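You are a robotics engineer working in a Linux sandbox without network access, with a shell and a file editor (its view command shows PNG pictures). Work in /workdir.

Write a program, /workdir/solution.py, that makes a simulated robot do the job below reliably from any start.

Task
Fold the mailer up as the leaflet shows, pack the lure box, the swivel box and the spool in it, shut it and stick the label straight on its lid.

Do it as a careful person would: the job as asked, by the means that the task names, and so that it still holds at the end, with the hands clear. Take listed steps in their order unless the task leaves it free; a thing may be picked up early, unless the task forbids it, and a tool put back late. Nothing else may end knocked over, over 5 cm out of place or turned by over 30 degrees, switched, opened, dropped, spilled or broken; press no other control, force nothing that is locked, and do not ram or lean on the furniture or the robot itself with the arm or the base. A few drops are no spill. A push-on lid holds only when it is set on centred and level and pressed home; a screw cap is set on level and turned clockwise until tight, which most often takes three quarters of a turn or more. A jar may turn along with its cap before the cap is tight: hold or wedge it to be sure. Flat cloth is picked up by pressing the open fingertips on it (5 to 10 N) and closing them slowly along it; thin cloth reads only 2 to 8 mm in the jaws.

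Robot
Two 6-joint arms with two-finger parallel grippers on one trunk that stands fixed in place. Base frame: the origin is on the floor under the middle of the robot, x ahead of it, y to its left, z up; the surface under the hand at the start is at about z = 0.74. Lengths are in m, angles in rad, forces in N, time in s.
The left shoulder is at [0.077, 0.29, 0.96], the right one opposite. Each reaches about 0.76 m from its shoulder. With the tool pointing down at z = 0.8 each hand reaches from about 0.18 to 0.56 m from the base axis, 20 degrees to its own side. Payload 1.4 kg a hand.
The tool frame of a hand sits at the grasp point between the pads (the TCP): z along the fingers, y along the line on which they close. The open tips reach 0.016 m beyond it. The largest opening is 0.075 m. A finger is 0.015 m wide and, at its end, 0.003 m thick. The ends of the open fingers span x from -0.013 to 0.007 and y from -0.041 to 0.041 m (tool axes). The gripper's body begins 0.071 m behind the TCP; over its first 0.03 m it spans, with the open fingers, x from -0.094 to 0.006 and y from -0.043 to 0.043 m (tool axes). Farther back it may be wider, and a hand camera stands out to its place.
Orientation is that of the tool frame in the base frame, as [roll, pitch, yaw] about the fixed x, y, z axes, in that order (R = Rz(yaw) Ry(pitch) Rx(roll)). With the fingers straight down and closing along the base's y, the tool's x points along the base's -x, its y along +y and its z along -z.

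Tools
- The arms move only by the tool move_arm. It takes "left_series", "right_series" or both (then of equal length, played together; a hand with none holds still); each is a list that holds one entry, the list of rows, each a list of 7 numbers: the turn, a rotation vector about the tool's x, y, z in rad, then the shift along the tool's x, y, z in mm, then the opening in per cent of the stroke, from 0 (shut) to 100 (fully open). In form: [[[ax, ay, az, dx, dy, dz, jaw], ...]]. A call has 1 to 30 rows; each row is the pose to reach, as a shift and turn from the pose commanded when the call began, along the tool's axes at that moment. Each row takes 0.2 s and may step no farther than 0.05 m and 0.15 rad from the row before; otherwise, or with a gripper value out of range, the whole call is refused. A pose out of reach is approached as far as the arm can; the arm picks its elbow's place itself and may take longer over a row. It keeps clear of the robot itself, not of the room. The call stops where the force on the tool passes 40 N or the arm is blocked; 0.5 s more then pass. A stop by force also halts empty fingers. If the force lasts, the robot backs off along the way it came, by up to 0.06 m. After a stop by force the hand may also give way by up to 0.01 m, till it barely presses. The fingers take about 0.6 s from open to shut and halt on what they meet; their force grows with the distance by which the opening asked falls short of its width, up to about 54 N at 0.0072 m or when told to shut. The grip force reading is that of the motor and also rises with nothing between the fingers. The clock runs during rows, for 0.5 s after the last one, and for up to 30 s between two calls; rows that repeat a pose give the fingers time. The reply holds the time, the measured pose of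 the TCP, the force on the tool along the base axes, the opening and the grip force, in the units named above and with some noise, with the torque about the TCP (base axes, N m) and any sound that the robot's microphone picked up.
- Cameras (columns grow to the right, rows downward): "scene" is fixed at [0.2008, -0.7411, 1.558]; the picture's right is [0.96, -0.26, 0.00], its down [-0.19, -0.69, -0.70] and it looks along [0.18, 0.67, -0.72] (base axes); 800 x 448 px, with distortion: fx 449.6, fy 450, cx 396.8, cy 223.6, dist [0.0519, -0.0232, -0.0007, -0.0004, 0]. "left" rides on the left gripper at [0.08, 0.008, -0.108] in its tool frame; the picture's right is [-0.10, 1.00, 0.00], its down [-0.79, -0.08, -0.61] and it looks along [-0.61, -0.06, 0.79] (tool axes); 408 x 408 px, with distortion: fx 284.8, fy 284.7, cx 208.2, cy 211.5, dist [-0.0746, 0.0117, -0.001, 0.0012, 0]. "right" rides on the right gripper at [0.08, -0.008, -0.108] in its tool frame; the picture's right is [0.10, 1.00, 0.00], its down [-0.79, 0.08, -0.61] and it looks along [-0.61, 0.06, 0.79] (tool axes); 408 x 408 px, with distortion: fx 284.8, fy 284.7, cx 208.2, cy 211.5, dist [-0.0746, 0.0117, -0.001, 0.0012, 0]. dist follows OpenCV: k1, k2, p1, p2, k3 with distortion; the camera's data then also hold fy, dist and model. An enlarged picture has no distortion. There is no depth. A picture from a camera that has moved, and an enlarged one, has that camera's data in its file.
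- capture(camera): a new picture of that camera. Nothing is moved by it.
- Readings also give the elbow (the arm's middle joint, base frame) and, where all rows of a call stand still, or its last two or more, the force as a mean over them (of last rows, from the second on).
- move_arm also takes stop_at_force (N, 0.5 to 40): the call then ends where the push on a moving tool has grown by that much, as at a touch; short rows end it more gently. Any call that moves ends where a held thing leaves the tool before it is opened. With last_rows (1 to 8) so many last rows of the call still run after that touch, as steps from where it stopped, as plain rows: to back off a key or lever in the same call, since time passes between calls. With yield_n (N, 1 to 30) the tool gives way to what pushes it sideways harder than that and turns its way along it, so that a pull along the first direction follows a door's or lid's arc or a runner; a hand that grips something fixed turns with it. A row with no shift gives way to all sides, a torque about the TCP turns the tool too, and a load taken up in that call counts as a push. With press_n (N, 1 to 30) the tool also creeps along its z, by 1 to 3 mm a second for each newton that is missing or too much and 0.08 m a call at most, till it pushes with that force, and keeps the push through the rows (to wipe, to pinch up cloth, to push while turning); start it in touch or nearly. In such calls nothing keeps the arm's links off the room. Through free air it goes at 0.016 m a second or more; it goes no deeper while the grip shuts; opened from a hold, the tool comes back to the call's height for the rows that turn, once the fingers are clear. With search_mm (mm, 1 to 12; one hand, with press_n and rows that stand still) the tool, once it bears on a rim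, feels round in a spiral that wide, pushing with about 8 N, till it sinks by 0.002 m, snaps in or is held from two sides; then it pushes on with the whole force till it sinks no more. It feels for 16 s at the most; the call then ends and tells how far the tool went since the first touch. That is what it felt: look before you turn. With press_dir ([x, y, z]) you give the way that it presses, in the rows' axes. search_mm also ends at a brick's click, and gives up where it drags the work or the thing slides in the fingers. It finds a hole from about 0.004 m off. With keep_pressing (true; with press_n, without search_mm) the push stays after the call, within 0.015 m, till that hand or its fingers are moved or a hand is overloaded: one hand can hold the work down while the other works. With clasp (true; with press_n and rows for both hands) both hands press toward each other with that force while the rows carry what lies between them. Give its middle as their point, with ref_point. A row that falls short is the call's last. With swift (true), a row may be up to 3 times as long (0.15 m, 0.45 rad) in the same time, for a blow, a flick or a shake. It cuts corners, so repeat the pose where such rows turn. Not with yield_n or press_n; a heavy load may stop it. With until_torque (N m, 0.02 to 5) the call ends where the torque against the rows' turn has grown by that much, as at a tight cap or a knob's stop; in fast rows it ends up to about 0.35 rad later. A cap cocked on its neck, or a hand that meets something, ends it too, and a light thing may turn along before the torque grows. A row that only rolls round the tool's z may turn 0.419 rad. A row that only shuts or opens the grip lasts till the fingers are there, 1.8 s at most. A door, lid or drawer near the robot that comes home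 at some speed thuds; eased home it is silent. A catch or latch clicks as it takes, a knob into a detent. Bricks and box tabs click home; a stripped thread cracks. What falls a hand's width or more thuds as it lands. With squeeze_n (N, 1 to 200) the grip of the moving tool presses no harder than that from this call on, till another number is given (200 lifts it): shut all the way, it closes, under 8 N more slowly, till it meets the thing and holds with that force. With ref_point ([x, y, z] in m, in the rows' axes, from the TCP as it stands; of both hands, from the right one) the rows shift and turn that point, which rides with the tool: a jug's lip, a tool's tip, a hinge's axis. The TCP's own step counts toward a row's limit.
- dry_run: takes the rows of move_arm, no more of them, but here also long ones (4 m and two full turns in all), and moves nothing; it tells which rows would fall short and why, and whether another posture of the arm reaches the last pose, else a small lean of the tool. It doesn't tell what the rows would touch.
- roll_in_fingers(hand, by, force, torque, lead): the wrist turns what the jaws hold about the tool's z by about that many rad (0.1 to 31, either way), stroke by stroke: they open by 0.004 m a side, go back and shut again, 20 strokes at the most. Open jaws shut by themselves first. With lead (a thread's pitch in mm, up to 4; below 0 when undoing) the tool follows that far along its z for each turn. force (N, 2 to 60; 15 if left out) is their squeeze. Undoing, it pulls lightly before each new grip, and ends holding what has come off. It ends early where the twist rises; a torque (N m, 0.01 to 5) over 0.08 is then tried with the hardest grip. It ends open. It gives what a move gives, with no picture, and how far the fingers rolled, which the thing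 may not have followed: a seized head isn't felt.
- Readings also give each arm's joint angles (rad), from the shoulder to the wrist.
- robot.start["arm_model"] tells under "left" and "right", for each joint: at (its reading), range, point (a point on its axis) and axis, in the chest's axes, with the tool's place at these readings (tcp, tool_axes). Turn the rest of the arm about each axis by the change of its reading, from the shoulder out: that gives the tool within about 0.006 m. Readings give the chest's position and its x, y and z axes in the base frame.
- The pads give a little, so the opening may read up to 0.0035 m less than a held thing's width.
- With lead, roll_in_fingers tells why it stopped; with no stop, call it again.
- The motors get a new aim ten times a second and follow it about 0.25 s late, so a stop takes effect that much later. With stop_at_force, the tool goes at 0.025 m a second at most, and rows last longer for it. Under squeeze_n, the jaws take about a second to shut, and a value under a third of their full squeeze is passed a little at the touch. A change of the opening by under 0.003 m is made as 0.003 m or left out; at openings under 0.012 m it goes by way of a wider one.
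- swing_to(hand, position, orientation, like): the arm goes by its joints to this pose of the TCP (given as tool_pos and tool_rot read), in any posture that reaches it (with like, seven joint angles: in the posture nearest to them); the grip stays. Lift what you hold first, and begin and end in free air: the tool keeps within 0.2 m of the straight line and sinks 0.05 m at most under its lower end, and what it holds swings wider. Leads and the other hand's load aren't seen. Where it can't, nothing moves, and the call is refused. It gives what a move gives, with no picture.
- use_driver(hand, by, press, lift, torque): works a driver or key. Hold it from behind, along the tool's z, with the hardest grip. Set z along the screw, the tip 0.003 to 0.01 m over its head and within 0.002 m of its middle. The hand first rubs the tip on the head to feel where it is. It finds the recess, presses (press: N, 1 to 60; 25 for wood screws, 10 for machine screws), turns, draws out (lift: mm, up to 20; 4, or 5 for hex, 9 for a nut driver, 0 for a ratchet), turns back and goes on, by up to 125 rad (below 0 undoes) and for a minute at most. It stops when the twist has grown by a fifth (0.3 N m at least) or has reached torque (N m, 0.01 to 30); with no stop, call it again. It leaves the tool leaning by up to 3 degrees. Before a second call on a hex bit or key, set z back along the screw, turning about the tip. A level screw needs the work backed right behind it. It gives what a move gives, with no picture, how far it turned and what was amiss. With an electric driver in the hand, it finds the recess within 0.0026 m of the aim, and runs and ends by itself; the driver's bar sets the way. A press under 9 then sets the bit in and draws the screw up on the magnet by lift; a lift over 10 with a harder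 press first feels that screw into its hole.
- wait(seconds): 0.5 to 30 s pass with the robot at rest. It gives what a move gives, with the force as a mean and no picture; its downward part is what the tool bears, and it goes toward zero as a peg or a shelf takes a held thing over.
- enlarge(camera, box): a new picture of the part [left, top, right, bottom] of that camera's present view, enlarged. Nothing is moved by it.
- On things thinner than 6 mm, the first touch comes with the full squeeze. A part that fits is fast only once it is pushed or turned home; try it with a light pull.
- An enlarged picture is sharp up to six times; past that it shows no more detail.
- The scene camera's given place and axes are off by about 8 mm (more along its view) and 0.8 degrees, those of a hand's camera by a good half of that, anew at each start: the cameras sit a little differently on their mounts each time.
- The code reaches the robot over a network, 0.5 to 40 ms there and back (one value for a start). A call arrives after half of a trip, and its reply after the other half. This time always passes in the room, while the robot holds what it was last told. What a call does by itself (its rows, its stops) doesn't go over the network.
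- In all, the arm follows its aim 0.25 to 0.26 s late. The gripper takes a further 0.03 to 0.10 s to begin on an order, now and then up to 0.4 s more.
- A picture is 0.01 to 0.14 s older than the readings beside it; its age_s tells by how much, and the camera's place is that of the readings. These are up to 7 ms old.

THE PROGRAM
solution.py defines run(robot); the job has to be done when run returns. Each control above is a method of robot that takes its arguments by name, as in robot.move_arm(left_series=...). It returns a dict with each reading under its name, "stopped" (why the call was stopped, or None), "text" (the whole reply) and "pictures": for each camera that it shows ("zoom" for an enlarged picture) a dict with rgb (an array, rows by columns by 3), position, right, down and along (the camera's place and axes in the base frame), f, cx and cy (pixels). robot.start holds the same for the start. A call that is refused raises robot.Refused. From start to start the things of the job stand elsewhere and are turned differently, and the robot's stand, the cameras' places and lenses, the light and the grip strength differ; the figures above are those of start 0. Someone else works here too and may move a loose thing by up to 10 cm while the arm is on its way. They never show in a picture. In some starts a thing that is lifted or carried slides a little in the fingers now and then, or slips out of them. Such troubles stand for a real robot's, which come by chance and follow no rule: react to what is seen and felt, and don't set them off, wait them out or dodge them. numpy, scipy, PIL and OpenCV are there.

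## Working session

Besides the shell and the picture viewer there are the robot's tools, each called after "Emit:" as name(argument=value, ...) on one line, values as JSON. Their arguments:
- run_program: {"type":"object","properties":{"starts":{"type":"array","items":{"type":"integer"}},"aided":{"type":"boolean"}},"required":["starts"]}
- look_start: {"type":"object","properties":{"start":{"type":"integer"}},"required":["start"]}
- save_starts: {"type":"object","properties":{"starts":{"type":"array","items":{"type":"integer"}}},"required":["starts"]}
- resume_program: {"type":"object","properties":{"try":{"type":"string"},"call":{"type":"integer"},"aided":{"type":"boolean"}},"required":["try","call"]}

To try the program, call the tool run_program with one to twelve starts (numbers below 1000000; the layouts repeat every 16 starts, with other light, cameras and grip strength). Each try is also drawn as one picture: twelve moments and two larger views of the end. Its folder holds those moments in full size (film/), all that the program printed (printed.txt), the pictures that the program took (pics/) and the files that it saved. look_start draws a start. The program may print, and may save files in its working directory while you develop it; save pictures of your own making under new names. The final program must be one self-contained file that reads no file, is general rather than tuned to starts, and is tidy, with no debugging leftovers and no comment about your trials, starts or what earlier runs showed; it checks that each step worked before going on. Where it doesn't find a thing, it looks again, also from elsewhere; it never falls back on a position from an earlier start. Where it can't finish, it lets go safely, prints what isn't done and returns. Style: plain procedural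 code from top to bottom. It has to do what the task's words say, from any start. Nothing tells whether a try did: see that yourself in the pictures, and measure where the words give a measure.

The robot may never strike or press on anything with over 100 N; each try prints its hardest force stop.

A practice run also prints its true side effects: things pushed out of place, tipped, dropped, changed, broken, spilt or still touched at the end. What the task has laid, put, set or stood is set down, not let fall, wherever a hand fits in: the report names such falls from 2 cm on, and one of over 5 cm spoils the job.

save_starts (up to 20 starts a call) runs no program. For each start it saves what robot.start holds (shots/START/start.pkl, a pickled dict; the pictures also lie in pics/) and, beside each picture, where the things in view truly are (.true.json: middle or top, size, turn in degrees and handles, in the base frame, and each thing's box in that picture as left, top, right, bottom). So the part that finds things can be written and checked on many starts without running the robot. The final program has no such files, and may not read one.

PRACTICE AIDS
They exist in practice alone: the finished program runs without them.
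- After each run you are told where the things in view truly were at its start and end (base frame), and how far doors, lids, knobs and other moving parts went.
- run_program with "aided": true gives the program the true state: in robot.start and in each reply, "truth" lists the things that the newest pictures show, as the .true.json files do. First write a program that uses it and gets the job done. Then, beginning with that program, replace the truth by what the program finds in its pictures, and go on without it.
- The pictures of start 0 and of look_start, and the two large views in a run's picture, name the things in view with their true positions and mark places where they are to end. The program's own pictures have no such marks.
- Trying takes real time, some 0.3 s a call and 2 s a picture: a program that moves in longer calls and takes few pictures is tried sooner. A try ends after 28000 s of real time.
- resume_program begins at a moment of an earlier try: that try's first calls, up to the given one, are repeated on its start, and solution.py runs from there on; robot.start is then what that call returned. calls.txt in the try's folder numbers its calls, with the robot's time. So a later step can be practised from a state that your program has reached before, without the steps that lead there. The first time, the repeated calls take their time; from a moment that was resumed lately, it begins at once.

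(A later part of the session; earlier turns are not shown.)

```bash
cd /workdir && cat src/10_arm.py src/50_moves.py src/45_plan.py
```

```text
import re
from itertools import product

import cv2
import numpy as np
from scipy.optimize import least_squares
from scipy.spatial.transform import Rotation as Rot

TABLE = 0.74
HANDS = ('left', 'right')
SIDE = {'left': 1, 'right': -1}
OTHER = {'left': 'right', 'right': 'left'}
UP = np.array([0, 0, 1.0])

S = {}      # what the program knows so far: readings, calibration, places


class Failed(Exception):
    """A step did not work and cannot be put right."""


# ---------------------------------------------------------------- poses

def unit(v):
    return np.asarray(v, float) / np.linalg.norm(v)


def turn(axis, angle):
    """Rotation matrix about x, y or z (0, 1, 2); angle in rad."""
    c, s = np.cos(angle), np.sin(angle)
    i, j = (axis + 1) % 3, (axis + 2) % 3
    R = np.eye(3)
    R[i, i], R[i, j], R[j, i], R[j, j] = c, -s, s, c
    return R


def frame(p=(0, 0, 0), R=np.eye(3)):
    T = np.eye(4)
    T[:3, :3], T[:3, 3] = R, p
    return T


def small(v):
    """The pose of a rotation vector followed by a shift."""
    return frame(v[3:6], cv2.Rodrigues(np.array(v[:3], float))[0])


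def flat(x, y, yaw, z=TABLE):
    return frame([x, y, z], turn(2, yaw))


def inv(T):
    return frame(-T[:3, :3].T @ T[:3, 3], T[:3, :3].T)


def put(T, X):
    return np.asarray(X) @ T[:3, :3].T + T[:3, 3]


def shifted(T, d):
    return frame(T[:3, 3] + d, T[:3, :3])


def rotvec(R):
    return Rot.from_matrix(R[:3, :3]).as_rotvec()


def yaw_of(T):
    return np.arctan2(T[1, 0], T[0, 0])


def wrap(a, period=2 * np.pi):
    return (a + period / 2) % period - period / 2


# ---------------------------------------------------------------- arms
# A hand's pose is that of its fingertips' middle, with the tool's axes.

TO_TIP = frame([0, 0, 0.016])
WRIST_TO_TIP = np.array([0.044, 0, 0.1823])
TOOL_AT_ZERO = np.array([[0, 0, 1.0], [0, 1, 0], [-1, 0, 0]])
LIMITS = np.array([[-2.5, 2.5], [-1.536, 2.059], [0.45, 3.054], [-1.536, 1.536], [0.035, 3.107], [-2.059, 2.059]])
PLAY = np.radians(0.1)
STIFFNESS = np.array([80, 80, 80, 12, 12, 12.0])     # N m per rad
MOST_GIVE = 0.128       # an arm that stays much farther behind its order counts as blocked
# The corners of the open gripper and of its camera.
HULL = np.array([[x, s * y, z] for s in (-1, 1) for x, y, z in [
    (0.006, 0.041, 0), (-0.006, 0.041, 0), (0.008, 0.06, -0.086), (-0.097, 0.06, -0.076),
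    (-0.1, 0.045, -0.126), (0.1, 0.025, -0.116), (0.1, 0.025, -0.146)]])


def forward(h, q):
    s = SIDE[h]
    R = turn(2, -s * q[0])
    p = np.array([0.06, 0.3 * s, 0.96]) + R @ [0.02, 0, 0]
    for angle, link in ((q[1], [0, 0, 0.264]), (q[2] - np.pi / 2, [0.245, 0, 0.06]), (q[3], [0.074, 0, 0])):
        R = R @ turn(1, angle)
        p = p + R @ link
    R = R @ turn(2, s * (q[4] - np.pi / 2)) @ turn(0, -s * q[5]) @ TOOL_AT_ZERO
    return frame(p + R @ WRIST_TO_TIP, R)


def joints_for(h, T):
    """The joint angles for a pose; beyond its reach the elbow comes out stretched."""
    s = SIDE[h]
    w = T[:3, 3] - T[:3, :3] @ WRIST_TO_TIP - [0.06, 0.3 * s, 0.96]
    swing = np.arctan2(w[1], w[0])
    M = turn(2, -swing) @ T[:3, :3] @ TOOL_AT_ZERO.T
    pitch = wrap(np.arctan2(-M[2, 0], M[0, 0]) - np.pi / 2) + np.pi / 2
    x, z = np.hypot(w[0], w[1]) - 0.02 - 0.074 * np.cos(pitch), w[2] + 0.074 * np.sin(pitch)
    upper, fore = 0.264, np.hypot(0.245, 0.06)
    bend = np.arccos(np.clip((x * x + z * z - upper ** 2 - fore ** 2) / (2 * upper * fore), -1, 1))
    shoulder = np.arctan2(x, z) - np.arctan2(fore * np.sin(bend), upper + fore * np.cos(bend))
    elbow = bend + np.arctan2(0.06, 0.245)
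    return np.array([-s * swing, shoulder, elbow, pitch - shoulder - elbow + np.pi / 2,
                     np.pi / 2 + s * np.arcsin(np.clip(M[1, 0], -1, 1)), -s * np.arctan2(-M[1, 2], M[1, 1])])


def room(h, T):
    """How far (rad) the tightest joint is from its end at this pose."""
    q = joints_for(h, T) - S['offset'][h]
    return min((q - LIMITS[:, 0]).min(), (LIMITS[:, 1] - q).min())


def wrist_motor(h, T):
    """The middle of the motor that stands out from the wrist."""
    q = joints_for(h, T)
    return put(T, -WRIST_TO_TIP) + turn(2, -SIDE[h] * q[0]) @ turn(1, q[1:4].sum() - np.pi / 2) @ [0, 0, 0.07]


def read_pose(h):
    r = S['reply']
    return frame(r[h + '_tool_pos'], Rot.from_euler('xyz', r[h + '_tool_rot']).as_matrix()) @ TO_TIP


def hand(h):
    """Where the hand truly is, by its calibrated readings."""
    return forward(h, joints_for(h, read_pose(h)) + S['offset'][h] - PLAY * S['way'][h])


def note(reply):
    for h in HANDS:
        moved = np.delete(np.array(reply[h + '_joint angles']) - S['reply'][h + '_joint angles'], 2)
        S['way'][h] = np.clip(S['way'][h] + moved / 0.004, -1, 1)
    S['reply'] = reply
    S['clicks'] += 'click' in reply['text']


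def trailing(q, sense):
    """How far the joints' friction holds them behind their orders when they turn in these senses."""
    pitch = q[1] + q[2] + q[3] - np.pi / 2
    load = 8.85 * np.sin(q[1]) + 4.82 + 0.87 * np.cos(pitch)
    friction = [0.41, 0.38 + 0.1 * load, 0.89, 0.63 + 0.66 * abs(np.cos(pitch) * np.sin(q[4])),
                0.72 + 0.455 * abs(np.sin(pitch) * np.cos(q[4])), 0.65]
    return np.radians(sense * friction - [0, 0.02 * load, 0.12, 0.08, 0.06, 0])


def sag(h, q, force):
    """How far the joints give when the fingertips push with this force."""
    tip = forward(h, q)[:3, 3]
    levers = np.array([forward(h, q + 1e-4 * e)[:3, 3] - tip for e in np.eye(6)]) / 1e-4
    give = levers @ force / STIFFNESS
    return give * MOST_GIVE / max(np.linalg.norm(give @ levers), MOST_GIVE)


def orders_for(h, poses, push):
    """The joint orders that take the hand through the poses. The push is one to end with, or one for each pose."""
    if push.ndim == 1:
        push = np.linspace(S['push'][h], push, len(poses) + 1)[1:]
    orders, last, give = [], joints_for(h, S['aim'][h]), sag(h, joints_for(h, S['aim'][h]), S['push'][h])
    for k, T in enumerate(poses):
        q, force = joints_for(h, T), push[min(k, len(push) - 1)]
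        before, give = give, sag(h, q, force) if force.any() else np.zeros(6)
        S['sense'][h] = np.clip(S['sense'][h] + (q - last + give - before) / 0.002, -1, 1)
        orders.append(q - S['offset'][h] + trailing(q, S['sense'][h]) + give)
        last = q
    S['aim'][h], S['push'][h] = poses[-1], push[-1]
    return orders


def rows_needed(h, a, b):
    poses = [forward(h, a + (b - a) * k / 4) @ inv(TO_TIP) for k in range(5)]
    steps = [inv(A) @ B for A, B in zip(poses, poses[1:])]
    return int(4 * max(max(np.linalg.norm(D[:3, 3]) / 0.04, np.linalg.norm(rotvec(D)) / 0.135) for D in steps)) + 1


def send(stops, **options):
    """Send the hands through a list of joint orders with openings. Returns what is left of it after a stop."""
    rows, last = [], S['order']
    for stop in stops:
        n = max(rows_needed(h, last[h], q) for h, (q, _) in stop.items())
        rows += [{h: (last[h] + (q - last[h]) * i / n, opening) for h, (q, opening) in stop.items()} for i in range(1, n + 1)]
        last = {h: q for h, (q, _) in stop.items()}
    for first in range(0, len(rows), 30):
        series, part = {}, rows[first:first + 30]
        for h in last:
            start = TO_TIP @ inv(forward(h, S['order'][h]))
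            steps = [(start @ forward(h, row[h][0]) @ inv(TO_TIP), row[h][1]) for row in part]
            series[h + '_series'] = [[[*map(float, rotvec(D)), *map(float, 1000 * D[:3, 3]), float(opening)]
                                      for D, opening in steps]]
            S['order'][h] = part[-1][h][0]
        note(S['robot'].move_arm(**series, **options))
        if S['reply']['stopped'] or 'out of reach' in S['reply']['text']:
            row = re.search(r'row (\d+)', S['reply']['stopped'] or '')
            return rows[first + (max(int(row[1]) - 2, 0) if row else 0):]
    return []


def play(paths, jaw=None, push=None, **options):
    """Run the hands through their lists of poses, a pose a row. False if that was cut short.
    A hand's opening (per cent) and push are one for all poses or one for each."""
    count = max(len(p) for p in paths.values())
    jaws = {h: np.ravel((jaw or {}).get(h, S['jaw'][h])).tolist() for h in paths}
    S['jaw'].update({h: j[-1] for h, j in jaws.items()})
    orders = {h: orders_for(h, (list(p) + [p[-1]] * count)[:count], np.array((push or {}).get(h, S['push'][h]), float))
              for h, p in paths.items()}
    stops = [{h: (orders[h][k], jaws[h][min(k, len(jaws[h]) - 1)]) for h in paths} for k in range(count)]
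    idle = {h: (S['order'][h], S['jaw'][h]) for h in HANDS if h not in paths}
    for attempt in range(5):
        stops = send(stops, **options)
        if not stops:
            return True
        # A stop takes both hands' orders back. A jolt, or card that brushed past open fingers, is no reason to give up.
        cause = S['reply']['stopped'] or ''
        for h in HANDS:
            sync(h)
        if idle:
            send([idle] * 2)
        brushed = 'left the tool' in cause and all(opening for h, (_, opening) in {**idle, **stops[0]}.items() if h + ' hand' in cause)
        if not (brushed or 'force' in cause and attempt < 2):
            break
    for h in paths:
        S['aim'][h], S['sense'][h], S['push'][h] = hand(h), np.zeros(6), np.zeros(3)
    return False


def reachable(h, poses):
    """Whether the robot finds that the hand can go to these poses, clear of its own body."""
    steps = [TO_TIP @ inv(forward(h, S['order'][h])) @ forward(h, joints_for(h, T) - S['offset'][h]) @ inv(TO_TIP) for T in poses]
    rows = [[*map(float, rotvec(D)), *map(float, 1000 * D[:3, 3]), 50.0] for D in steps]
    return 'short' not in S['robot'].dry_run(**{h + '_series': [rows]})['text']


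def sync(h):
    """Make the hand's order, and our record of it, the place where it is."""
    T = read_pose(h) @ inv(TO_TIP)
    try:
        note(S['robot'].swing_to(hand=h, position=T[:3, 3].tolist(), like=list(S['reply'][h + '_joint angles']),
                                 orientation=Rot.from_matrix(T[:3, :3]).as_euler('xyz').tolist()))
    except S['robot'].Refused:
        pass
    S['order'][h] = joints_for(h, T @ TO_TIP)


def line(A, B, step=0.02, swing=0.09):
    """Poses on the straight way from A (left out) to B."""
    v, d = rotvec(inv(A) @ B), B[:3, 3] - A[:3, 3]
    n = int(max(1, np.ceil(np.linalg.norm(d) / step), np.ceil(np.linalg.norm(v) / swing)))
    return [frame(A[:3, 3] + d * k / n, A[:3, :3] @ cv2.Rodrigues(v * k / n)[0]) for k in range(1, n + 1)]


def lines(A, stops, step=0.02, swing=0.09):
    return [T for a, b in zip([A] + list(stops), stops) for T in line(a, b, step, swing)]


def arc(h, A, B):
    """Poses on the way from A (left out) to B along which the joints turn evenly."""
    a, b = joints_for(h, A), joints_for(h, B)
    coarse = [forward(h, a + (b - a) * k / 8) for k in range(9)]
    n = 8 * max(max(np.linalg.norm(P[:3, 3] - Q[:3, 3]) / 0.024, np.linalg.norm(rotvec(inv(P) @ Q)) / 0.11)
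                for P, Q in zip(coarse, coarse[1:]))
    n = int(max(n, np.abs(b - a).max() / 0.11)) + 1
    return [forward(h, a + (b - a) * k / n) for k in range(1, n + 1)]


def move(h, *stops, step=0.02, jaw=None, push=None, rest=0, **options):
    """Move one hand in straight lines through the stops."""
    path = lines(S['aim'][h], stops, step)
    return play({h: path + path[-1:] * rest}, None if jaw is None else {h: jaw},
                None if push is None else {h: push}, **options)


def grip(h, jaw, **options):
    """Set the opening (per cent) and return the width that is reached."""
    play({h: [S['aim'][h]] * 5}, {h: jaw}, **options)
    return S['reply'][h + '_grip_width']


def begin(robot):
    S.update(robot=robot, reply=robot.start, clicks=0)
    for key in ('offset', 'way', 'sense'):
        S[key] = {h: np.zeros(6) for h in HANDS}
    S['push'] = {h: np.zeros(3) for h in HANDS}
    S['aim'] = {h: read_pose(h) for h in HANDS}
    S['order'] = {h: joints_for(h, read_pose(h)) for h in HANDS}
    S['jaw'] = {h: 100 for h in HANDS}
    S['mount'] = {h: MOUNT[h] for h in HANDS}
    S.update(grey={}, held={}, pinch={h: DEEP for h in HANDS}, angles={}, place={}, tipped=False)


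def pointing(p, heading, lean, roll=0):
    """A hand at p, leaning its fingers by `lean` degrees from straight down toward `heading`.
    At roll 0 the fingers' straight edges and the camera are on the side it leans away from."""
    heading, lean, roll = np.radians([heading, lean, roll])
    return frame(p, turn(2, heading) @ turn(1, -lean) @ turn(2, roll) @ np.diag([-1.0, 1, -1]))


def parked(h):
    return pointing([0.25, 0.33 * SIDE[h], 0.95], 9 * SIDE[h], 0)



# ---------------------------------------------------------------- moves in the mailer's frame (mm, degrees, N)
# A move is written for the right hand on the mailer's right side, and mirrored for the left hand.

EX, EY = np.array([1.0, 0, 0]), np.array([0, 1.0, 0])


def mirror(h, v):
    return np.asarray(v, float) * [-SIDE[h], 1, 1]


def at(h, p, heading, lean, roll=0, tilt=0, finger=0):
    """Like pointing(); tilt leans the fingers on to the left of the heading.
    The point that comes to p lies `finger` mm from the middle, along the line on which they close."""
    s = -SIDE[h]
    heading, lean, tilt, roll = np.radians([90 + s * (heading - 90), lean, s * tilt, s * roll])
    R = turn(2, heading) @ turn(1, -lean) @ turn(0, tilt) @ turn(2, roll) @ np.diag([-1.0, 1, -1])
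    return S['box'] @ frame(mirror(h, p) / 1000, R) @ frame([0, -s * finger / 1000, 0])


def on(name, angles, T):
    """A pose on the flat blank, carried along with a panel as that is folded."""
    return S['box'] @ panel(name, angles) @ inv(S['box']) @ T


def along(h, force):
    return mirror(h, force) @ S['box'][:3, :3].T


def miss(h):
    """How far the fingertips are from their aim."""
    return mirror(h, 1000 * (hand(h)[:3, 3] - S['aim'][h][:3, 3]) @ S['box'][:3, :3])


def raised(T, mm):
    return shifted(T, UP * mm / 1000)


def backed(T, mm):
    return T @ frame([0, 0, -mm / 1000])


def ramp(t, *knots):
    """Straight lines through the knots (t, value, value, ...)."""
    knots = np.array(knots, float)
    return np.squeeze([np.interp(t, knots[:, 0], column) for column in knots[:, 1:].T])


def swing(hinge, out, angle, radius, off=0, inward=UP):
    """A point of a flap that lies along `out` when flat: `radius` from its hinge, `off` to its inner side."""
    c, s = np.cos(np.radians(angle)), np.sin(np.radians(angle))
    return np.asarray(hinge) + (radius * c - off * s) * out + (radius * s + off * c) * inward


def need(done, what='a move was cut short'):
    if not done:
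        raise Failed(what)


def go(h, *stops, **options):
    need(move(h, *stops, **options))


def follow(h, poses, forces=None, jaw=None, rest=1, **options):
    need(play({h: list(poses) + [poses[-1]] * rest}, None if jaw is None else {h: jaw},
              None if forces is None else {h: along(h, forces)}, **options))


def travel(h, *stops, jaw=None):
    """Go through free air, from stop to stop."""
    follow(h, [T for A, B in zip((S['aim'][h],) + stops, stops) for T in arc(h, A, B)], jaw=jaw, rest=0)


def aside(h):
    """Out of the other hand's way, above the mailer's flaps."""
    x, y = S['box'][:2, 3]
    return pointing([x - 0.07, y + 0.26 * SIDE[h], 0.9], -12 * SIDE[h], 5)


def hold(h, T, force=18):
    """Come down with shut fingers and keep pressing."""
    go(h, raised(T, 25), raised(T, 13), raised(T, 8), raised(T, 4), T, jaw=0)
    go(h, T, push=-force * UP, rest=2)


def let_go(h, mm=30):
    go(h, S['aim'][h], push=np.zeros(3), rest=1)
    go(h, raised(S['aim'][h], mm))


def stand_aside(h):
    let_go(h, 45)
    travel(h, aside(h))


# ---------------------------------------------------------------- room to move

def studded(corners):
    """The corners of a solid and points between them."""
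    return np.unique(((corners[:, None] + corners) / 2).reshape(-1, 3).round(3), axis=0)


OPEN_FINGERS = np.array([[x, s * y, z] for s in (-1, 1) for x, y, z in [
    (0, 41, 0), (6, 45, -29), (-22, 43, -15), (-39, 45, -29), (-66, 52, -53), (6, 52, -53)]]) / 1000
BODY = np.vstack([studded(corners) for corners in GRIPPER])


def hand_points(T, jaw=100):
    fingers = OPEN_FINGERS - np.sign(OPEN_FINGERS) * [0, 0.000375 * (100 - jaw), 0]
    return put(T, np.vstack([fingers, BODY]))


def clearance(X, but=()):
    """How far each point is from the wall, the leaflet, the robot's stand and the things on the table."""
    gap = np.minimum(sample(S['open'], cells(X)), X[:, 0] - 0.13)
    for name, T in S['place'].items():
        if name not in but:
            corners, inside = solid(name), put(inv(T), X)
            gap = np.minimum(gap, np.maximum(corners.min(0) - inside, inside - corners.max(0)).max(1))
    return gap


def tightness(margins):
    """A cost that grows fast as the smallest of these margins (m) shrinks."""
    return np.sum(np.exp(-np.clip(margins, -0.2, 1) / 0.008))


def reach(h, T):
    """The room in the joints as a margin."""
    return 0.15 * room(h, T)


def ease(poses):
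    """The least margin at these poses, a list of (hand, pose, opening)."""
    return min(min(reach(h, T), clearance(hand_points(T, jaw)).min()) for h, T, jaw in poses)


def way_room(h, *stops):
    """The least margin on the way through these stops, other than that from the items on the table."""
    way = [T for A, B in zip((S['aim'][h],) + stops, stops) for T in arc(h, A, B)]
    return min(min(reach(h, T) + 0.01, clearance(hand_points(T, 60), ITEMS).min()) for T in way[len(way) // 8:])


def card_points(angles):
    """Points on the mailer, in its frame."""
    return np.vstack([put(panel(name, angles), studded(slab)) for name, slab in SLABS.items()])


def best_place(poses, angles, yaws, but=(), cost=lambda M: 0):
    """The mailer's place at which the hands have most room for these poses, a list of (hand, pose, opening)."""
    poses = [(h, inv(S['box']) @ T, jaw) for h, T, jaw in poses]
    hands, card = np.array([hand_points(T, jaw) for _, T, jaw in poses]), card_points(angles)

    def price(x, y, yaw):
        M = flat(x, y, np.radians(yaw))
        over = S['front edge'] + 0.012 - put(M, SLABS['floor'])[:, 0].min()
        gaps = clearance(put(M, hands.reshape(-1, 3)), but).reshape(len(poses), -1).min(1)
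        return (tightness([reach(h, M @ T) for h, T, _ in poses]) + tightness(gaps) + cost(M) + 1e5 * max(over, 0)
                + 3 * tightness(clearance(put(M, card), but).min() + 0.005))

    here = (*S['box'][:2, 3], np.degrees(yaw_of(S['box'])))
    tried = {v: price(*v) for v in [here, *product(np.arange(0.37, 0.53, 0.025), np.arange(-0.15, 0.16, 0.035), yaws)]}
    for step in (1, 0.5, 0.5):
        for v in sorted(tried, key=tried.get)[:int(4 * step)]:
            tried.update({w: price(*w) for w in product(*[(c - step * d, c, c + step * d) for c, d in zip(v, (0.012, 0.016, 4))])})
    x, y, yaw = min(tried, key=tried.get)
    return flat(x, y, np.radians(yaw))
```

```bash
cd /workdir && cat src/60_fold.py src/52_look.py
```

```text
# ---------------------------------------------------------------- folding the mailer up

# Holding the front wall: how far to the side, the hand's tilt, and how far up the wall.
DEEP, SHALLOW, PINCH_PRESS = (45, 33, 41), (28, 20, 52), 13
# Rolling a side over: on_side's figures from row to row.
ROLL = [(0, 13, 5, 73, 26, 0, 14, 15, 0), (4, 32, 12, 73, 26, 0, 16, 18, 0), (9, 60, 13, 73, 26, 0, 16, 26, 0),
        (12, 75, 14, 50, 0, 0, 12, 30, -4), (16, 91, 15, 50, 0, 0, 8, 33, -4), (22, 91, 45, 48, 0, 62, 0, 33, -4),
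        (27, 91, 75, 48, 0, 62, 0, 30, -3), (31, 91, 100, 48, 0, 60, 0, 30, -2), (37, 91, 135, 48, 0, 47, 0, 30, -2),
        (43, 91, 165, 50, 0, 27, 0, 30, -2), (45, 90, 173, 50, 0, 21, 0, 30, -1.5)]


def lead(slope):
    """The angle at which a hand takes the front wall when that slopes by this angle."""
    return slope + ramp(slope, (30, 18), (55, 0))


def fork(h, slope, floor, radius, off, opening):
    """The pose with the outer fingertip `off` mm from the front wall, which slopes by one angle, the floor by the other."""
    x, tilt, _ = S['pinch'][h]
    foot = swing([x, 47.5, 1.5], -EY, floor, 95)
    return at(h, swing(foot, -EY, slope, radius, off), 90, 90 - lead(slope), 90, tilt, 0.375 * opening)


def wall_pinch(h, angle):
    """The pose at which the hand that has taken the front wall holds it at this angle."""
    x, tilt, radius = S['pinch'][h]
    T = at(h, swing([x, -47.5, 1.5], -EY, angle, radius), 90, 90 - angle, 90, tilt)
    return S['held'][h] @ inv(S['box']) @ T


def behind_lid(h, angle, out=0, up=0):
    """The pose with the shut fingers behind the lid as it rises. They reach in past its wing."""
    yaw, dip, roll, radius, off = ramp(angle, (12, 20, 44, 10, 137, -15), (21, 19, 31, 15, 135, -15), (30, 11, 22, 28, 134, -13),
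                                       (40, 4, 19, 42, 130, -12), (50, -4, 16, 58, 126, -11), (60, -12, 12, 78, 122, -10),
                                       (70, -18, 7, 88, 117, -9), (80, -20, 1, 90, 113, -7), (100, -24, -5, 90, 110, -6))
    yaw, dip, roll = np.radians([yaw, dip + out * dip / 240, roll])
    z = mirror(h, [-np.cos(dip) * np.cos(yaw), np.cos(dip) * np.sin(yaw), -np.sin(dip)])
    across = -SIDE[h] * unit(np.cross(UP, z))
    R = np.c_[across, np.cross(z, across), z] @ turn(2, -SIDE[h] * roll)
    p = [61 + out, 47.5 + radius + (126 - radius) * min(out / 50, 1), off + up]
    return on('back', {'back': angle}, S['box'] @ frame(mirror(h, p) / 1000, R))


def behind_back_ear(h, angle, wall, off=0):
    heading, lean, gap = ramp(angle, (0, 164, 52, -9), (40, 163, 48, -6), (80, 160, 42, -4), (125, 150, 32, -3))
    wall += 11 * np.cos(np.radians(angle))
    rise, inward = swing(0, EY, wall, 1), swing(0, EY, wall, 0, 1)
    return at(h, swing(np.array([89.8, 47.5, 1.5]) + 24 * rise, EX, angle, 31, gap + off, inward), heading, lean, -90)


def before_front_ear(h, angle, wall, off=-5):
    rise, inward = swing(0, -EY, wall, 1), swing(0, -EY, wall, 0, 1)
    return at(h, swing(np.array([89.8, -47.5, 1.5]) + 45 * rise, EX, angle, 30, off, inward), 90, 90 - wall, 90, 38)


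def on_side(h, outer, inner, radius, depth, width, lean, tilt, off):
    """The pose with the inner finger, `depth` from its tip, on the inner wall's outside, `radius` from its crease."""
    apex = swing(swing([93.2, -0.3 * depth, 1.5], EX, outer, 73.2), EX, outer + inner / 2, 6.7)
    T = at(h, swing(apex, EX, outer + inner, radius, off), 180, lean, -90, -tilt, width / 2 + 0.23 * depth)
    return backed(T, -depth)


def on_back_wall():
    return at('right', [42, 102, 2], 173, 41)


def at_front_edge(angle, beyond=0):
    """The pose with the near fingertip at the blank's front edge, as that rises about the back wall's foot."""
    return at('left', swing([34, 47.5, 0], -EY, angle, 168 + beyond), 90, ramp(angle, (20, 10), (65, 30)), 90, finger=37.5)


def lift_front_edge():
    """A finger bears on the blank's front edge, low down, and carries it up by friction."""
    h, beyond = 'left', at_front_edge(0, 9)
    travel(h, raised(beyond, 45), jaw=100)
    go(h, raised(beyond, 8), rest=1)
    go(h, raised(beyond, -5), step=0.003, rest=1)
    felt, press = (miss(h)[2] - 5) * UP, 3 * (past_edge(S['box']) > 0)
    go(h, raised(beyond, felt[2]), push=-press * UP)
    go(h, raised(at_front_edge(0), felt[2]), step=0.002, push=along(h, 6 * EY - press * UP), rest=2)
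    felt = along(h, felt + miss(h)[1] * EY) / 1000
    print('  bears', miss(h), felt*1000)
    angles = np.r_[0, 1, 3, 6, np.arange(10, 81, 5)]
    follow(h, [shifted(at_front_edge(a), felt) for a in angles],
           [swing(0, -EY, a, -ramp(a, (20, 6), (50, 3.6)), ramp(a, (0, -press), (1, 0), (14, 1.9))) for a in angles])
    print('  top', miss(h))
    follow(h, [at_front_edge(a) for a in range(74, 30, -5)] + [shifted(at_front_edge(32, 18), along(h, [0.02, 0, 0.02]))],
           [0, 0, 0])


def tip_up_front():
    """Bend the flat blank at the back wall's foot, so that the front wall stays up in the air."""
    for _ in range(3):
        slide_to(S['station'])
        mark('slid')
        travel('right', raised(on_back_wall(), 40), jaw=0)
        hold('right', on_back_wall())
        pressed = S['box']
        for _ in range(5):
            lift_front_edge()
            S['tipped'], S['angles'] = True, {'back': 20}
            if look('left', 'back')[0] > 20:
                return
            if np.abs(put(pressed, OUTLINE) - put(S['box'], OUTLINE)).max() > 0.025:
                break
        S['tipped'], S['angles'] = False, {}
        travel('left', aside('left'))
        stand_aside('right')
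        look('right', doubt=2)
    raise Failed('the front edge could not be lifted')


def take_front_wall(h, slope, floor=0, pinch=DEEP):
    """Fork the front wall's edge and shut the fingers on it."""
    S['pinch'][h] = pinch
    below, opening = (-22, 80) if floor else (-20, 55)
    ready = fork(h, slope, floor, 94, below - 2, opening)
    travel(h, raised(ready, 45), jaw=opening)
    go(h, ready, step=0.012, rest=1)
    go(h, fork(h, slope, floor, pinch[2], below, opening), step=0.012, rest=1)
    openings = [j for j in (65, 50, 35, 22, 0, 0, 0, 0) if j < opening]
    follow(h, [fork(h, slope, floor, pinch[2], ramp(j, (0, -1), (35, -14), (opening, below)), j) for j in openings], jaw=openings)
    need(S['reply'][h + '_grip_width'] > 0.0008, 'the fingers missed the front wall')
    S['wall'], S['held'][h] = lead(slope), S['box']


def turn_front_wall(h, angle):
    angles = np.linspace(S['wall'], angle, int(abs(angle - S['wall']) / 4) + 3)[1:]
    follow(h, [wall_pinch(h, t) for t in angles], [0, 0, -PINCH_PRESS])
    S['wall'] = S['angles']['front'] = angle


def release_front_wall(h):
    follow(h, [S['aim'][h]] * 5, [[0, 0, -4], [0, 0, 0]], jaw=[0, 0, 20, 35, 45])
    clear = backed(S['aim'][h], 96 - S['pinch'][h][2])
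    go(h, clear, shifted(clear, along(h, [0.02, -0.02, 0.02])), step=0.015)
    travel(h, aside(h))


def hand_over(h, pinch=DEEP):
    """This hand takes the front wall from the other one."""
    take_front_wall(h, S['wall'], 0, pinch)
    turn_front_wall(h, S['wall'])
    release_front_wall(OTHER[h])


def shift_mailer(h, poses, yaws=(-102, -92, -82), cost=lambda M: 0):
    """This hand, which holds the front wall, slides the mailer to where there is most room for these poses."""
    grasp, here = inv(S['box']) @ S['aim'][h], put(S['box'], SLABS['floor'])
    poses = poses + [(h, S['aim'][h], 0), (h, backed(S['aim'][h], 55), 45)]
    card = card_points(S['angles'])

    def effort(M):
        halfway = (put(M, card) + put(S['box'], card)) / 2
        way = np.linalg.norm(put(M, SLABS['floor']) - here, axis=1).max()
        return 5 * way + tightness(clearance(halfway).min() + 0.008) + cost(M)

    goal = best_place(poses, S['angles'], yaws, cost=effort)
    print('shift', h, goal[:2, 3] * 1000, np.degrees(yaw_of(goal)), 'ease', round(1000 * ease(poses)), round(1000 * ease([(k, goal @ inv(S['box']) @ T, j) for k, T, j in poses])))
    if np.abs(put(goal, SLABS['floor']) - here).max() > 0.008:
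        go(h, S['aim'][h], push=-2 * UP, rest=1)
        follow(h, [M @ grasp for M in line(S['box'], goal, 0.01, 0.05)])
        S['held'][h], S['box'] = goal @ inv(S['box']) @ S['held'][h], goal
        turn_front_wall(h, S['wall'])


def fold_back_ear(h, wall):
    y = 47.5 + min(22 / np.tan(np.radians(wall)), 50)
    travel(h, at(h, [166, y - 22, 62], 160, 50, -90), jaw=0)
    go(h, at(h, [156, y, 6], 164, 52, -90), step=0.015, rest=1)
    go(h, at(h, [122, y, 6], 164, 52, -90), step=0.008)
    angles = np.arange(0, 126, 7)
    inward = swing(0, EY, wall, 0, 1)
    follow(h, [behind_back_ear(h, e, wall) for e in angles], [swing(0, EX, e, 0, ramp(e, (0, 0.5), (20, 3.4)), inward) for e in angles])
    see('back ear top', h)
    follow(h, [behind_back_ear(h, e, wall, -5) for e in range(114, 50, -12)], [0, 0, 0])
    go(h, backed(S['aim'][h], 60))


def fold_front_ear(h, wall):
    T = before_front_ear(h, 0, wall, -16)
    travel(h, raised(backed(S['aim'][h], 30), 30), backed(T, 70), jaw=0)
    go(h, T, step=0.012)
    angles = np.arange(0, 176, 8)
    inward = swing(0, -EY, wall, 0, 1)
    follow(h, [before_front_ear(h, e, wall) for e in angles], [swing(0, EX, e, 0, ramp(e, (0, 0.5), (20, 3.7)), inward) for e in angles])
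    see('front ear top', h)
    follow(h, [before_front_ear(h, e, wall, -10) for e in range(165, 70, -12)], [0, 0, 0])
    go(h, raised(backed(S['aim'][h], 40), 40))


def rock(h, start, end):
    """Tip the mailer, held by its front wall, so that the flap on its far side comes off the table."""
    pivot = S['held'][h] @ frame(mirror(h, [0.0932, 0, 0]))
    held = inv(pivot) @ wall_pinch(h, S['wall'])
    follow(h, [pivot @ frame(R=turn(1, -SIDE[h] * np.radians(a))) @ held for a in np.linspace(start, end, 6)[1:]],
           [0, 0, -1 if end else -PINCH_PRESS], rest=2)


def roll_side(h):
    """Raise the side flap and roll its inner wall over the ears."""
    T = on_side(h, *ramp(0, *ROLL))
    before = shifted(T, along(h, 0.018 * EX))
    travel(h, raised(before, 60), jaw=0)
    rock(OTHER[h], 0, 7)
    go(h, before, step=0.015, rest=1)
    go(h, T, step=0.004, push=along(h, -2 * EX), rest=2)
    rock(OTHER[h], 7, 0); see('scooped')
    path = [ramp(t, *ROLL) for t in range(1, 46)]
    forces = [swing(0, EX, p[0] + p[1], -ramp(t, (5, 2), (12, 0)), ramp(t, (0, 1.3), (16, 1.5), (19, 3.5), (39, 3.5), (45, 1)))
              for t, p in enumerate(path, 1)]
    follow(h, [on_side(h, *p) for p in path], forces, [p[4] / 0.75 for p in path], rest=0)


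def lock_side(h, clicks):
    """Squeeze the rolled walls together and work the inner one down until its tab clicks into the floor."""
    T = on_side(h, 90, 180, 50, 0, 9.7, 0, 30, -1.5)
    go(h, T, jaw=0, push=np.zeros(3), rest=4)
    need(0.007 < S['reply'][h + '_grip_width'] < 0.0105, 'the side did not fold flat')
    top = at(h, [89.5 + miss(h)[0], 0, 77], 150, 18)
    for squeeze in (9, 6):
        go(h, T, rest=3, squeeze_n=squeeze)
        play({h: [T] * 7}, push={h: -np.linspace(6, 20, 6)[:, None] * UP})
        see('dragged', h); print(S['clicks'] - clicks, miss(h))
        if S['clicks'] > clicks:
            break
    move(h, raised(T, -8), push=np.zeros(3))
    go(h, S['aim'][h], jaw=40, rest=3, squeeze_n=200)
    go(h, raised(backed(S['aim'][h], 45), 38))
    for force in (10, 15, 20):
        if S['clicks'] == clicks:
            travel(h, raised(top, 30), jaw=0)
            hold(h, top, force)
            see('pressed', h); print(S['clicks'] - clicks, miss(h))
            let_go(h, 35)
    need(S['clicks'] > clicks, 'a side wall did not click home')


def raise_back_wall(h, start):
    """Lift the wing, reach under it and swing the lid up, with the back wall, until the ears lock in the side walls."""
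    start = min(start, 66)
    T, lift = behind_lid(h, start, 70, -5), ramp(start, (22, 42), (45, 12), (60, 0))
    travel(h, raised(backed(T, 60), 60), jaw=0)
    go(h, backed(T, 40), T, behind_lid(h, start, 52, lift), behind_lid(h, start, 22, lift / 4), behind_lid(h, start - 1), step=0.012)
    see('under', h); print(miss(h))
    angles = np.r_[np.arange(start, 58, 4), np.arange(max(start, 60), 99, 2)]
    follow(h, [behind_lid(h, t) for t in angles],
           [swing(0, EY, t, 0, ramp(t, (start, 1), (start + 8, 2.6), (76, 2.6), (86, 6))) for t in angles])
    see('back top'); print(miss(h))
    go(h, behind_lid(h, 86), push=np.zeros(3))
    travel(h, at(h, [175, 58, 125], 178, 62, -75))


def fold_ears(h):
    back, front = ('back ear', -SIDE[h]), ('front ear', -SIDE[h])
    wall, = look(h, 'back')
    todo = [back, front]
    for _ in range(3):
        if back in todo:
            fold_back_ear(h, wall)
            S['angles'][back] = 65
        if front in todo:
            fold_front_ear(h, S['wall'])
            S['angles'][front] = 90
        wall, *ears = look(h, 'back', back, front)
        todo = [name for name, angle, least in zip((back, front), ears, (45, 60)) if angle < least]
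        if not todo:
            return
    raise Failed('an ear does not stay folded')


def fold_side(h):
    s, clicks = -SIDE[h], S['clicks']
    roll_side(h)
    lock_side(h, clicks)
    S['angles'].update({('outer', s): 90, ('top', s): 83, ('inner', s): 97, ('front ear', s): 90})


def fold_up():
    tip_up_front()
    mark('V')
    take_front_wall('left', S['angles']['back'], S['angles']['back'])
    stand_aside('right')
    go('left', wall_pinch('left', S['wall']), push=-6 * UP, step=0.008, rest=1)
    S['tipped'], S['angles']['back'] = False, 30
    turn_front_wall('left', 82)
    mark('P')
    shift_mailer('left', ear_poses('right') + taking_poses('right'))
    fold_ears('right')
    hand_over('right')
    shift_mailer('right', ear_poses('left') + side_poses('left') + taking_poses('left'))
    mark('H1')
    fold_ears('left')
    turn_front_wall('right', 90)
    mark('E2')
    fold_side('left')
    look('left', 'back')
    hand_over('left')
    shift_mailer('left', side_poses('right') + back_poses())
    look('right', 'back')
    mark('H2')
    fold_side('right')
    wall, = look('right', 'back')
    for _ in range(3):
        raise_back_wall('right', wall)
        S['angles'].update({'back': 88, ('wing', 1): 20, ('back ear', -1): 90, ('back ear', 1): 90})
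        wall, _ = look('right', 'back', ('wing', 1))
        if wall > 83:
            travel('right', aside('right'))
            mark('B')
            shift_mailer('left', packing_poses(), (-76, -66, -56), packing_cost)
            release_front_wall('left')
            return
    raise Failed('the back wall does not stand')


# ---------------------------------------------------------------- looking

def view(h, target, headings, leans, distance, up=0.3):
    """A picture of the target, from the first of these directions (degrees) that the arm reaches with ease."""
    poses = [view_pose(h, target, heading, lean, 0, distance, up) for heading in headings for lean in leans]
    T = max(poses, key=lambda T: min(reach(h, T), clearance(hand_points(T)).min(), 0.025))
    play({h: arc(h, S['aim'][h], T) + [T]}, {h: 100}, {h: np.zeros(3)})
    S['picture'] = picture(h)
    return S['picture']


def bearing(h, p):
    """The direction (degrees) and the distance in which a point lies from the arm's foot."""
    away = np.asarray(p)[:2] - [0.06, 0.3 * SIDE[h]]
    return np.degrees(np.arctan2(away[1], away[0])), np.linalg.norm(away)


def seek(h, name, z=TABLE, near=None):
    """Find a thing: first near a pose, then all over this hand's half of the table."""
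    if near is not None:
        heading, distance = bearing(h, near[:3, 3])
        for swing_by, away in ((0, 0.27), (-25, 0.36)):
            pic = view(h, near[:3, 3], heading + SIDE[h] * (swing_by + np.array([0, -25, -50])),
                       ramp(distance, (0.45, 0), (0.65, 25)) + np.array([0, 12, -12, 24]), away)
            T = find_best([pic], name, z)
            if T is not None:
                return T
    T = find_best(survey(h), name, z)
    for x, y in product((0.16, 0.32), (0.5, 0.32, 0.14)):
        if T is None:
            p = [S['front edge'] + x, y * SIDE[h], z]
            T = find_best([view(h, p, bearing(h, p)[0] + np.array([0, 20, -20]), (5, 18, 30), 0.36)], name, z)
    need(T is not None, f'the {name} was not found')
    return T


def mailer_solids(M, angles):
    """The panels in the room. While the mailer is tipped up, it lies on its back wall."""
    base = M @ inv(panel('back', angles)) if S['tipped'] else M
    return [put(base @ panel(name, angles), corners) for name, corners in SLABS.items()]


def fit_mailer(pic, free, doubt, guesses):
    """Set the mailer's place and the free crease angles from a picture, beginning with the best of the guesses.
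    False if the picture doesn't match."""
    card = card_in(pic)
    evidence = (2 * card - 1) * (pic['hidden'] == 0)
    spread = np.r_[0.01 * doubt, 0.01 * doubt, 0.05 * doubt, [20] * len(free)]

    def state(v, guess):
        return S['box'] @ flat(*v[:3], 0), {**S['angles'], **guess, **dict(zip(free, v[3:]))}

    def climb(guess):
        v = start = np.r_[0, 0, 0, [{**S['angles'], **guess}.get(name, 0) for name in free]]
        best = -np.inf
        for scale in (2, 1, 1, 1, 0.5, 0.5, 0.5, 0.25, 0.25, 0.12, 0.12):
            for step in np.vstack([0 * spread, np.diag(spread), -np.diag(spread)]) * scale:
                inside = shade(pic, mailer_solids(*state(v + step, guess))) > 0
                score = evidence[inside].sum() - 15 * np.sum(((v + step - start) / spread) ** 2)
                if score > best:
                    v, best = v + step, score
        return best, v, guess

    _, v, guess = max(map(climb, guesses), key=lambda found: found[0])
    v, share = fit_shape(pic, card, lambda v: mailer_solids(*state(v, guess)), v, spread, (7, 4, 3))
    report_fit(pic, (*free, *(k for k in guess if k not in free)), state(v, guess), share)
    if share > 0.65:
        S['box'], S['angles'] = state(v, guess)
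    return share > 0.65


def look(h, *free, doubt=1, guesses=({},)):
    """Look at the mailer from this hand's side, and measure its place and these crease angles."""
    corners = np.vstack(mailer_solids(S['box'], S['angles']))
    target = (corners.min(0) + corners.max(0)) / 2
    lean = ramp(target[2] - TABLE, (0.05, 15), (0.11, 35))
    for turned in ((160, 145, 130), (125, 110, 140), (185, 170, 155)):
        headings = (np.degrees(yaw_of(S['box'])) + 90 if S['angles'] else 0) - SIDE[h] * (np.array(turned) - 90)
        pic = view(h, target, headings, (lean, lean + 10, lean - 12), 0.42)
        if fit_mailer(pic, free, doubt, guesses):
            return [S['angles'][name] for name in free]
        moved = None if S['angles'] else find_blank([pic], np.radians(np.arange(0, 360, 5)))
        if moved is not None:
            S['box'], target = moved, put(moved, [0, 0.08, 0])
        doubt += 1.5
    raise Failed('the mailer does not look as it should')
```

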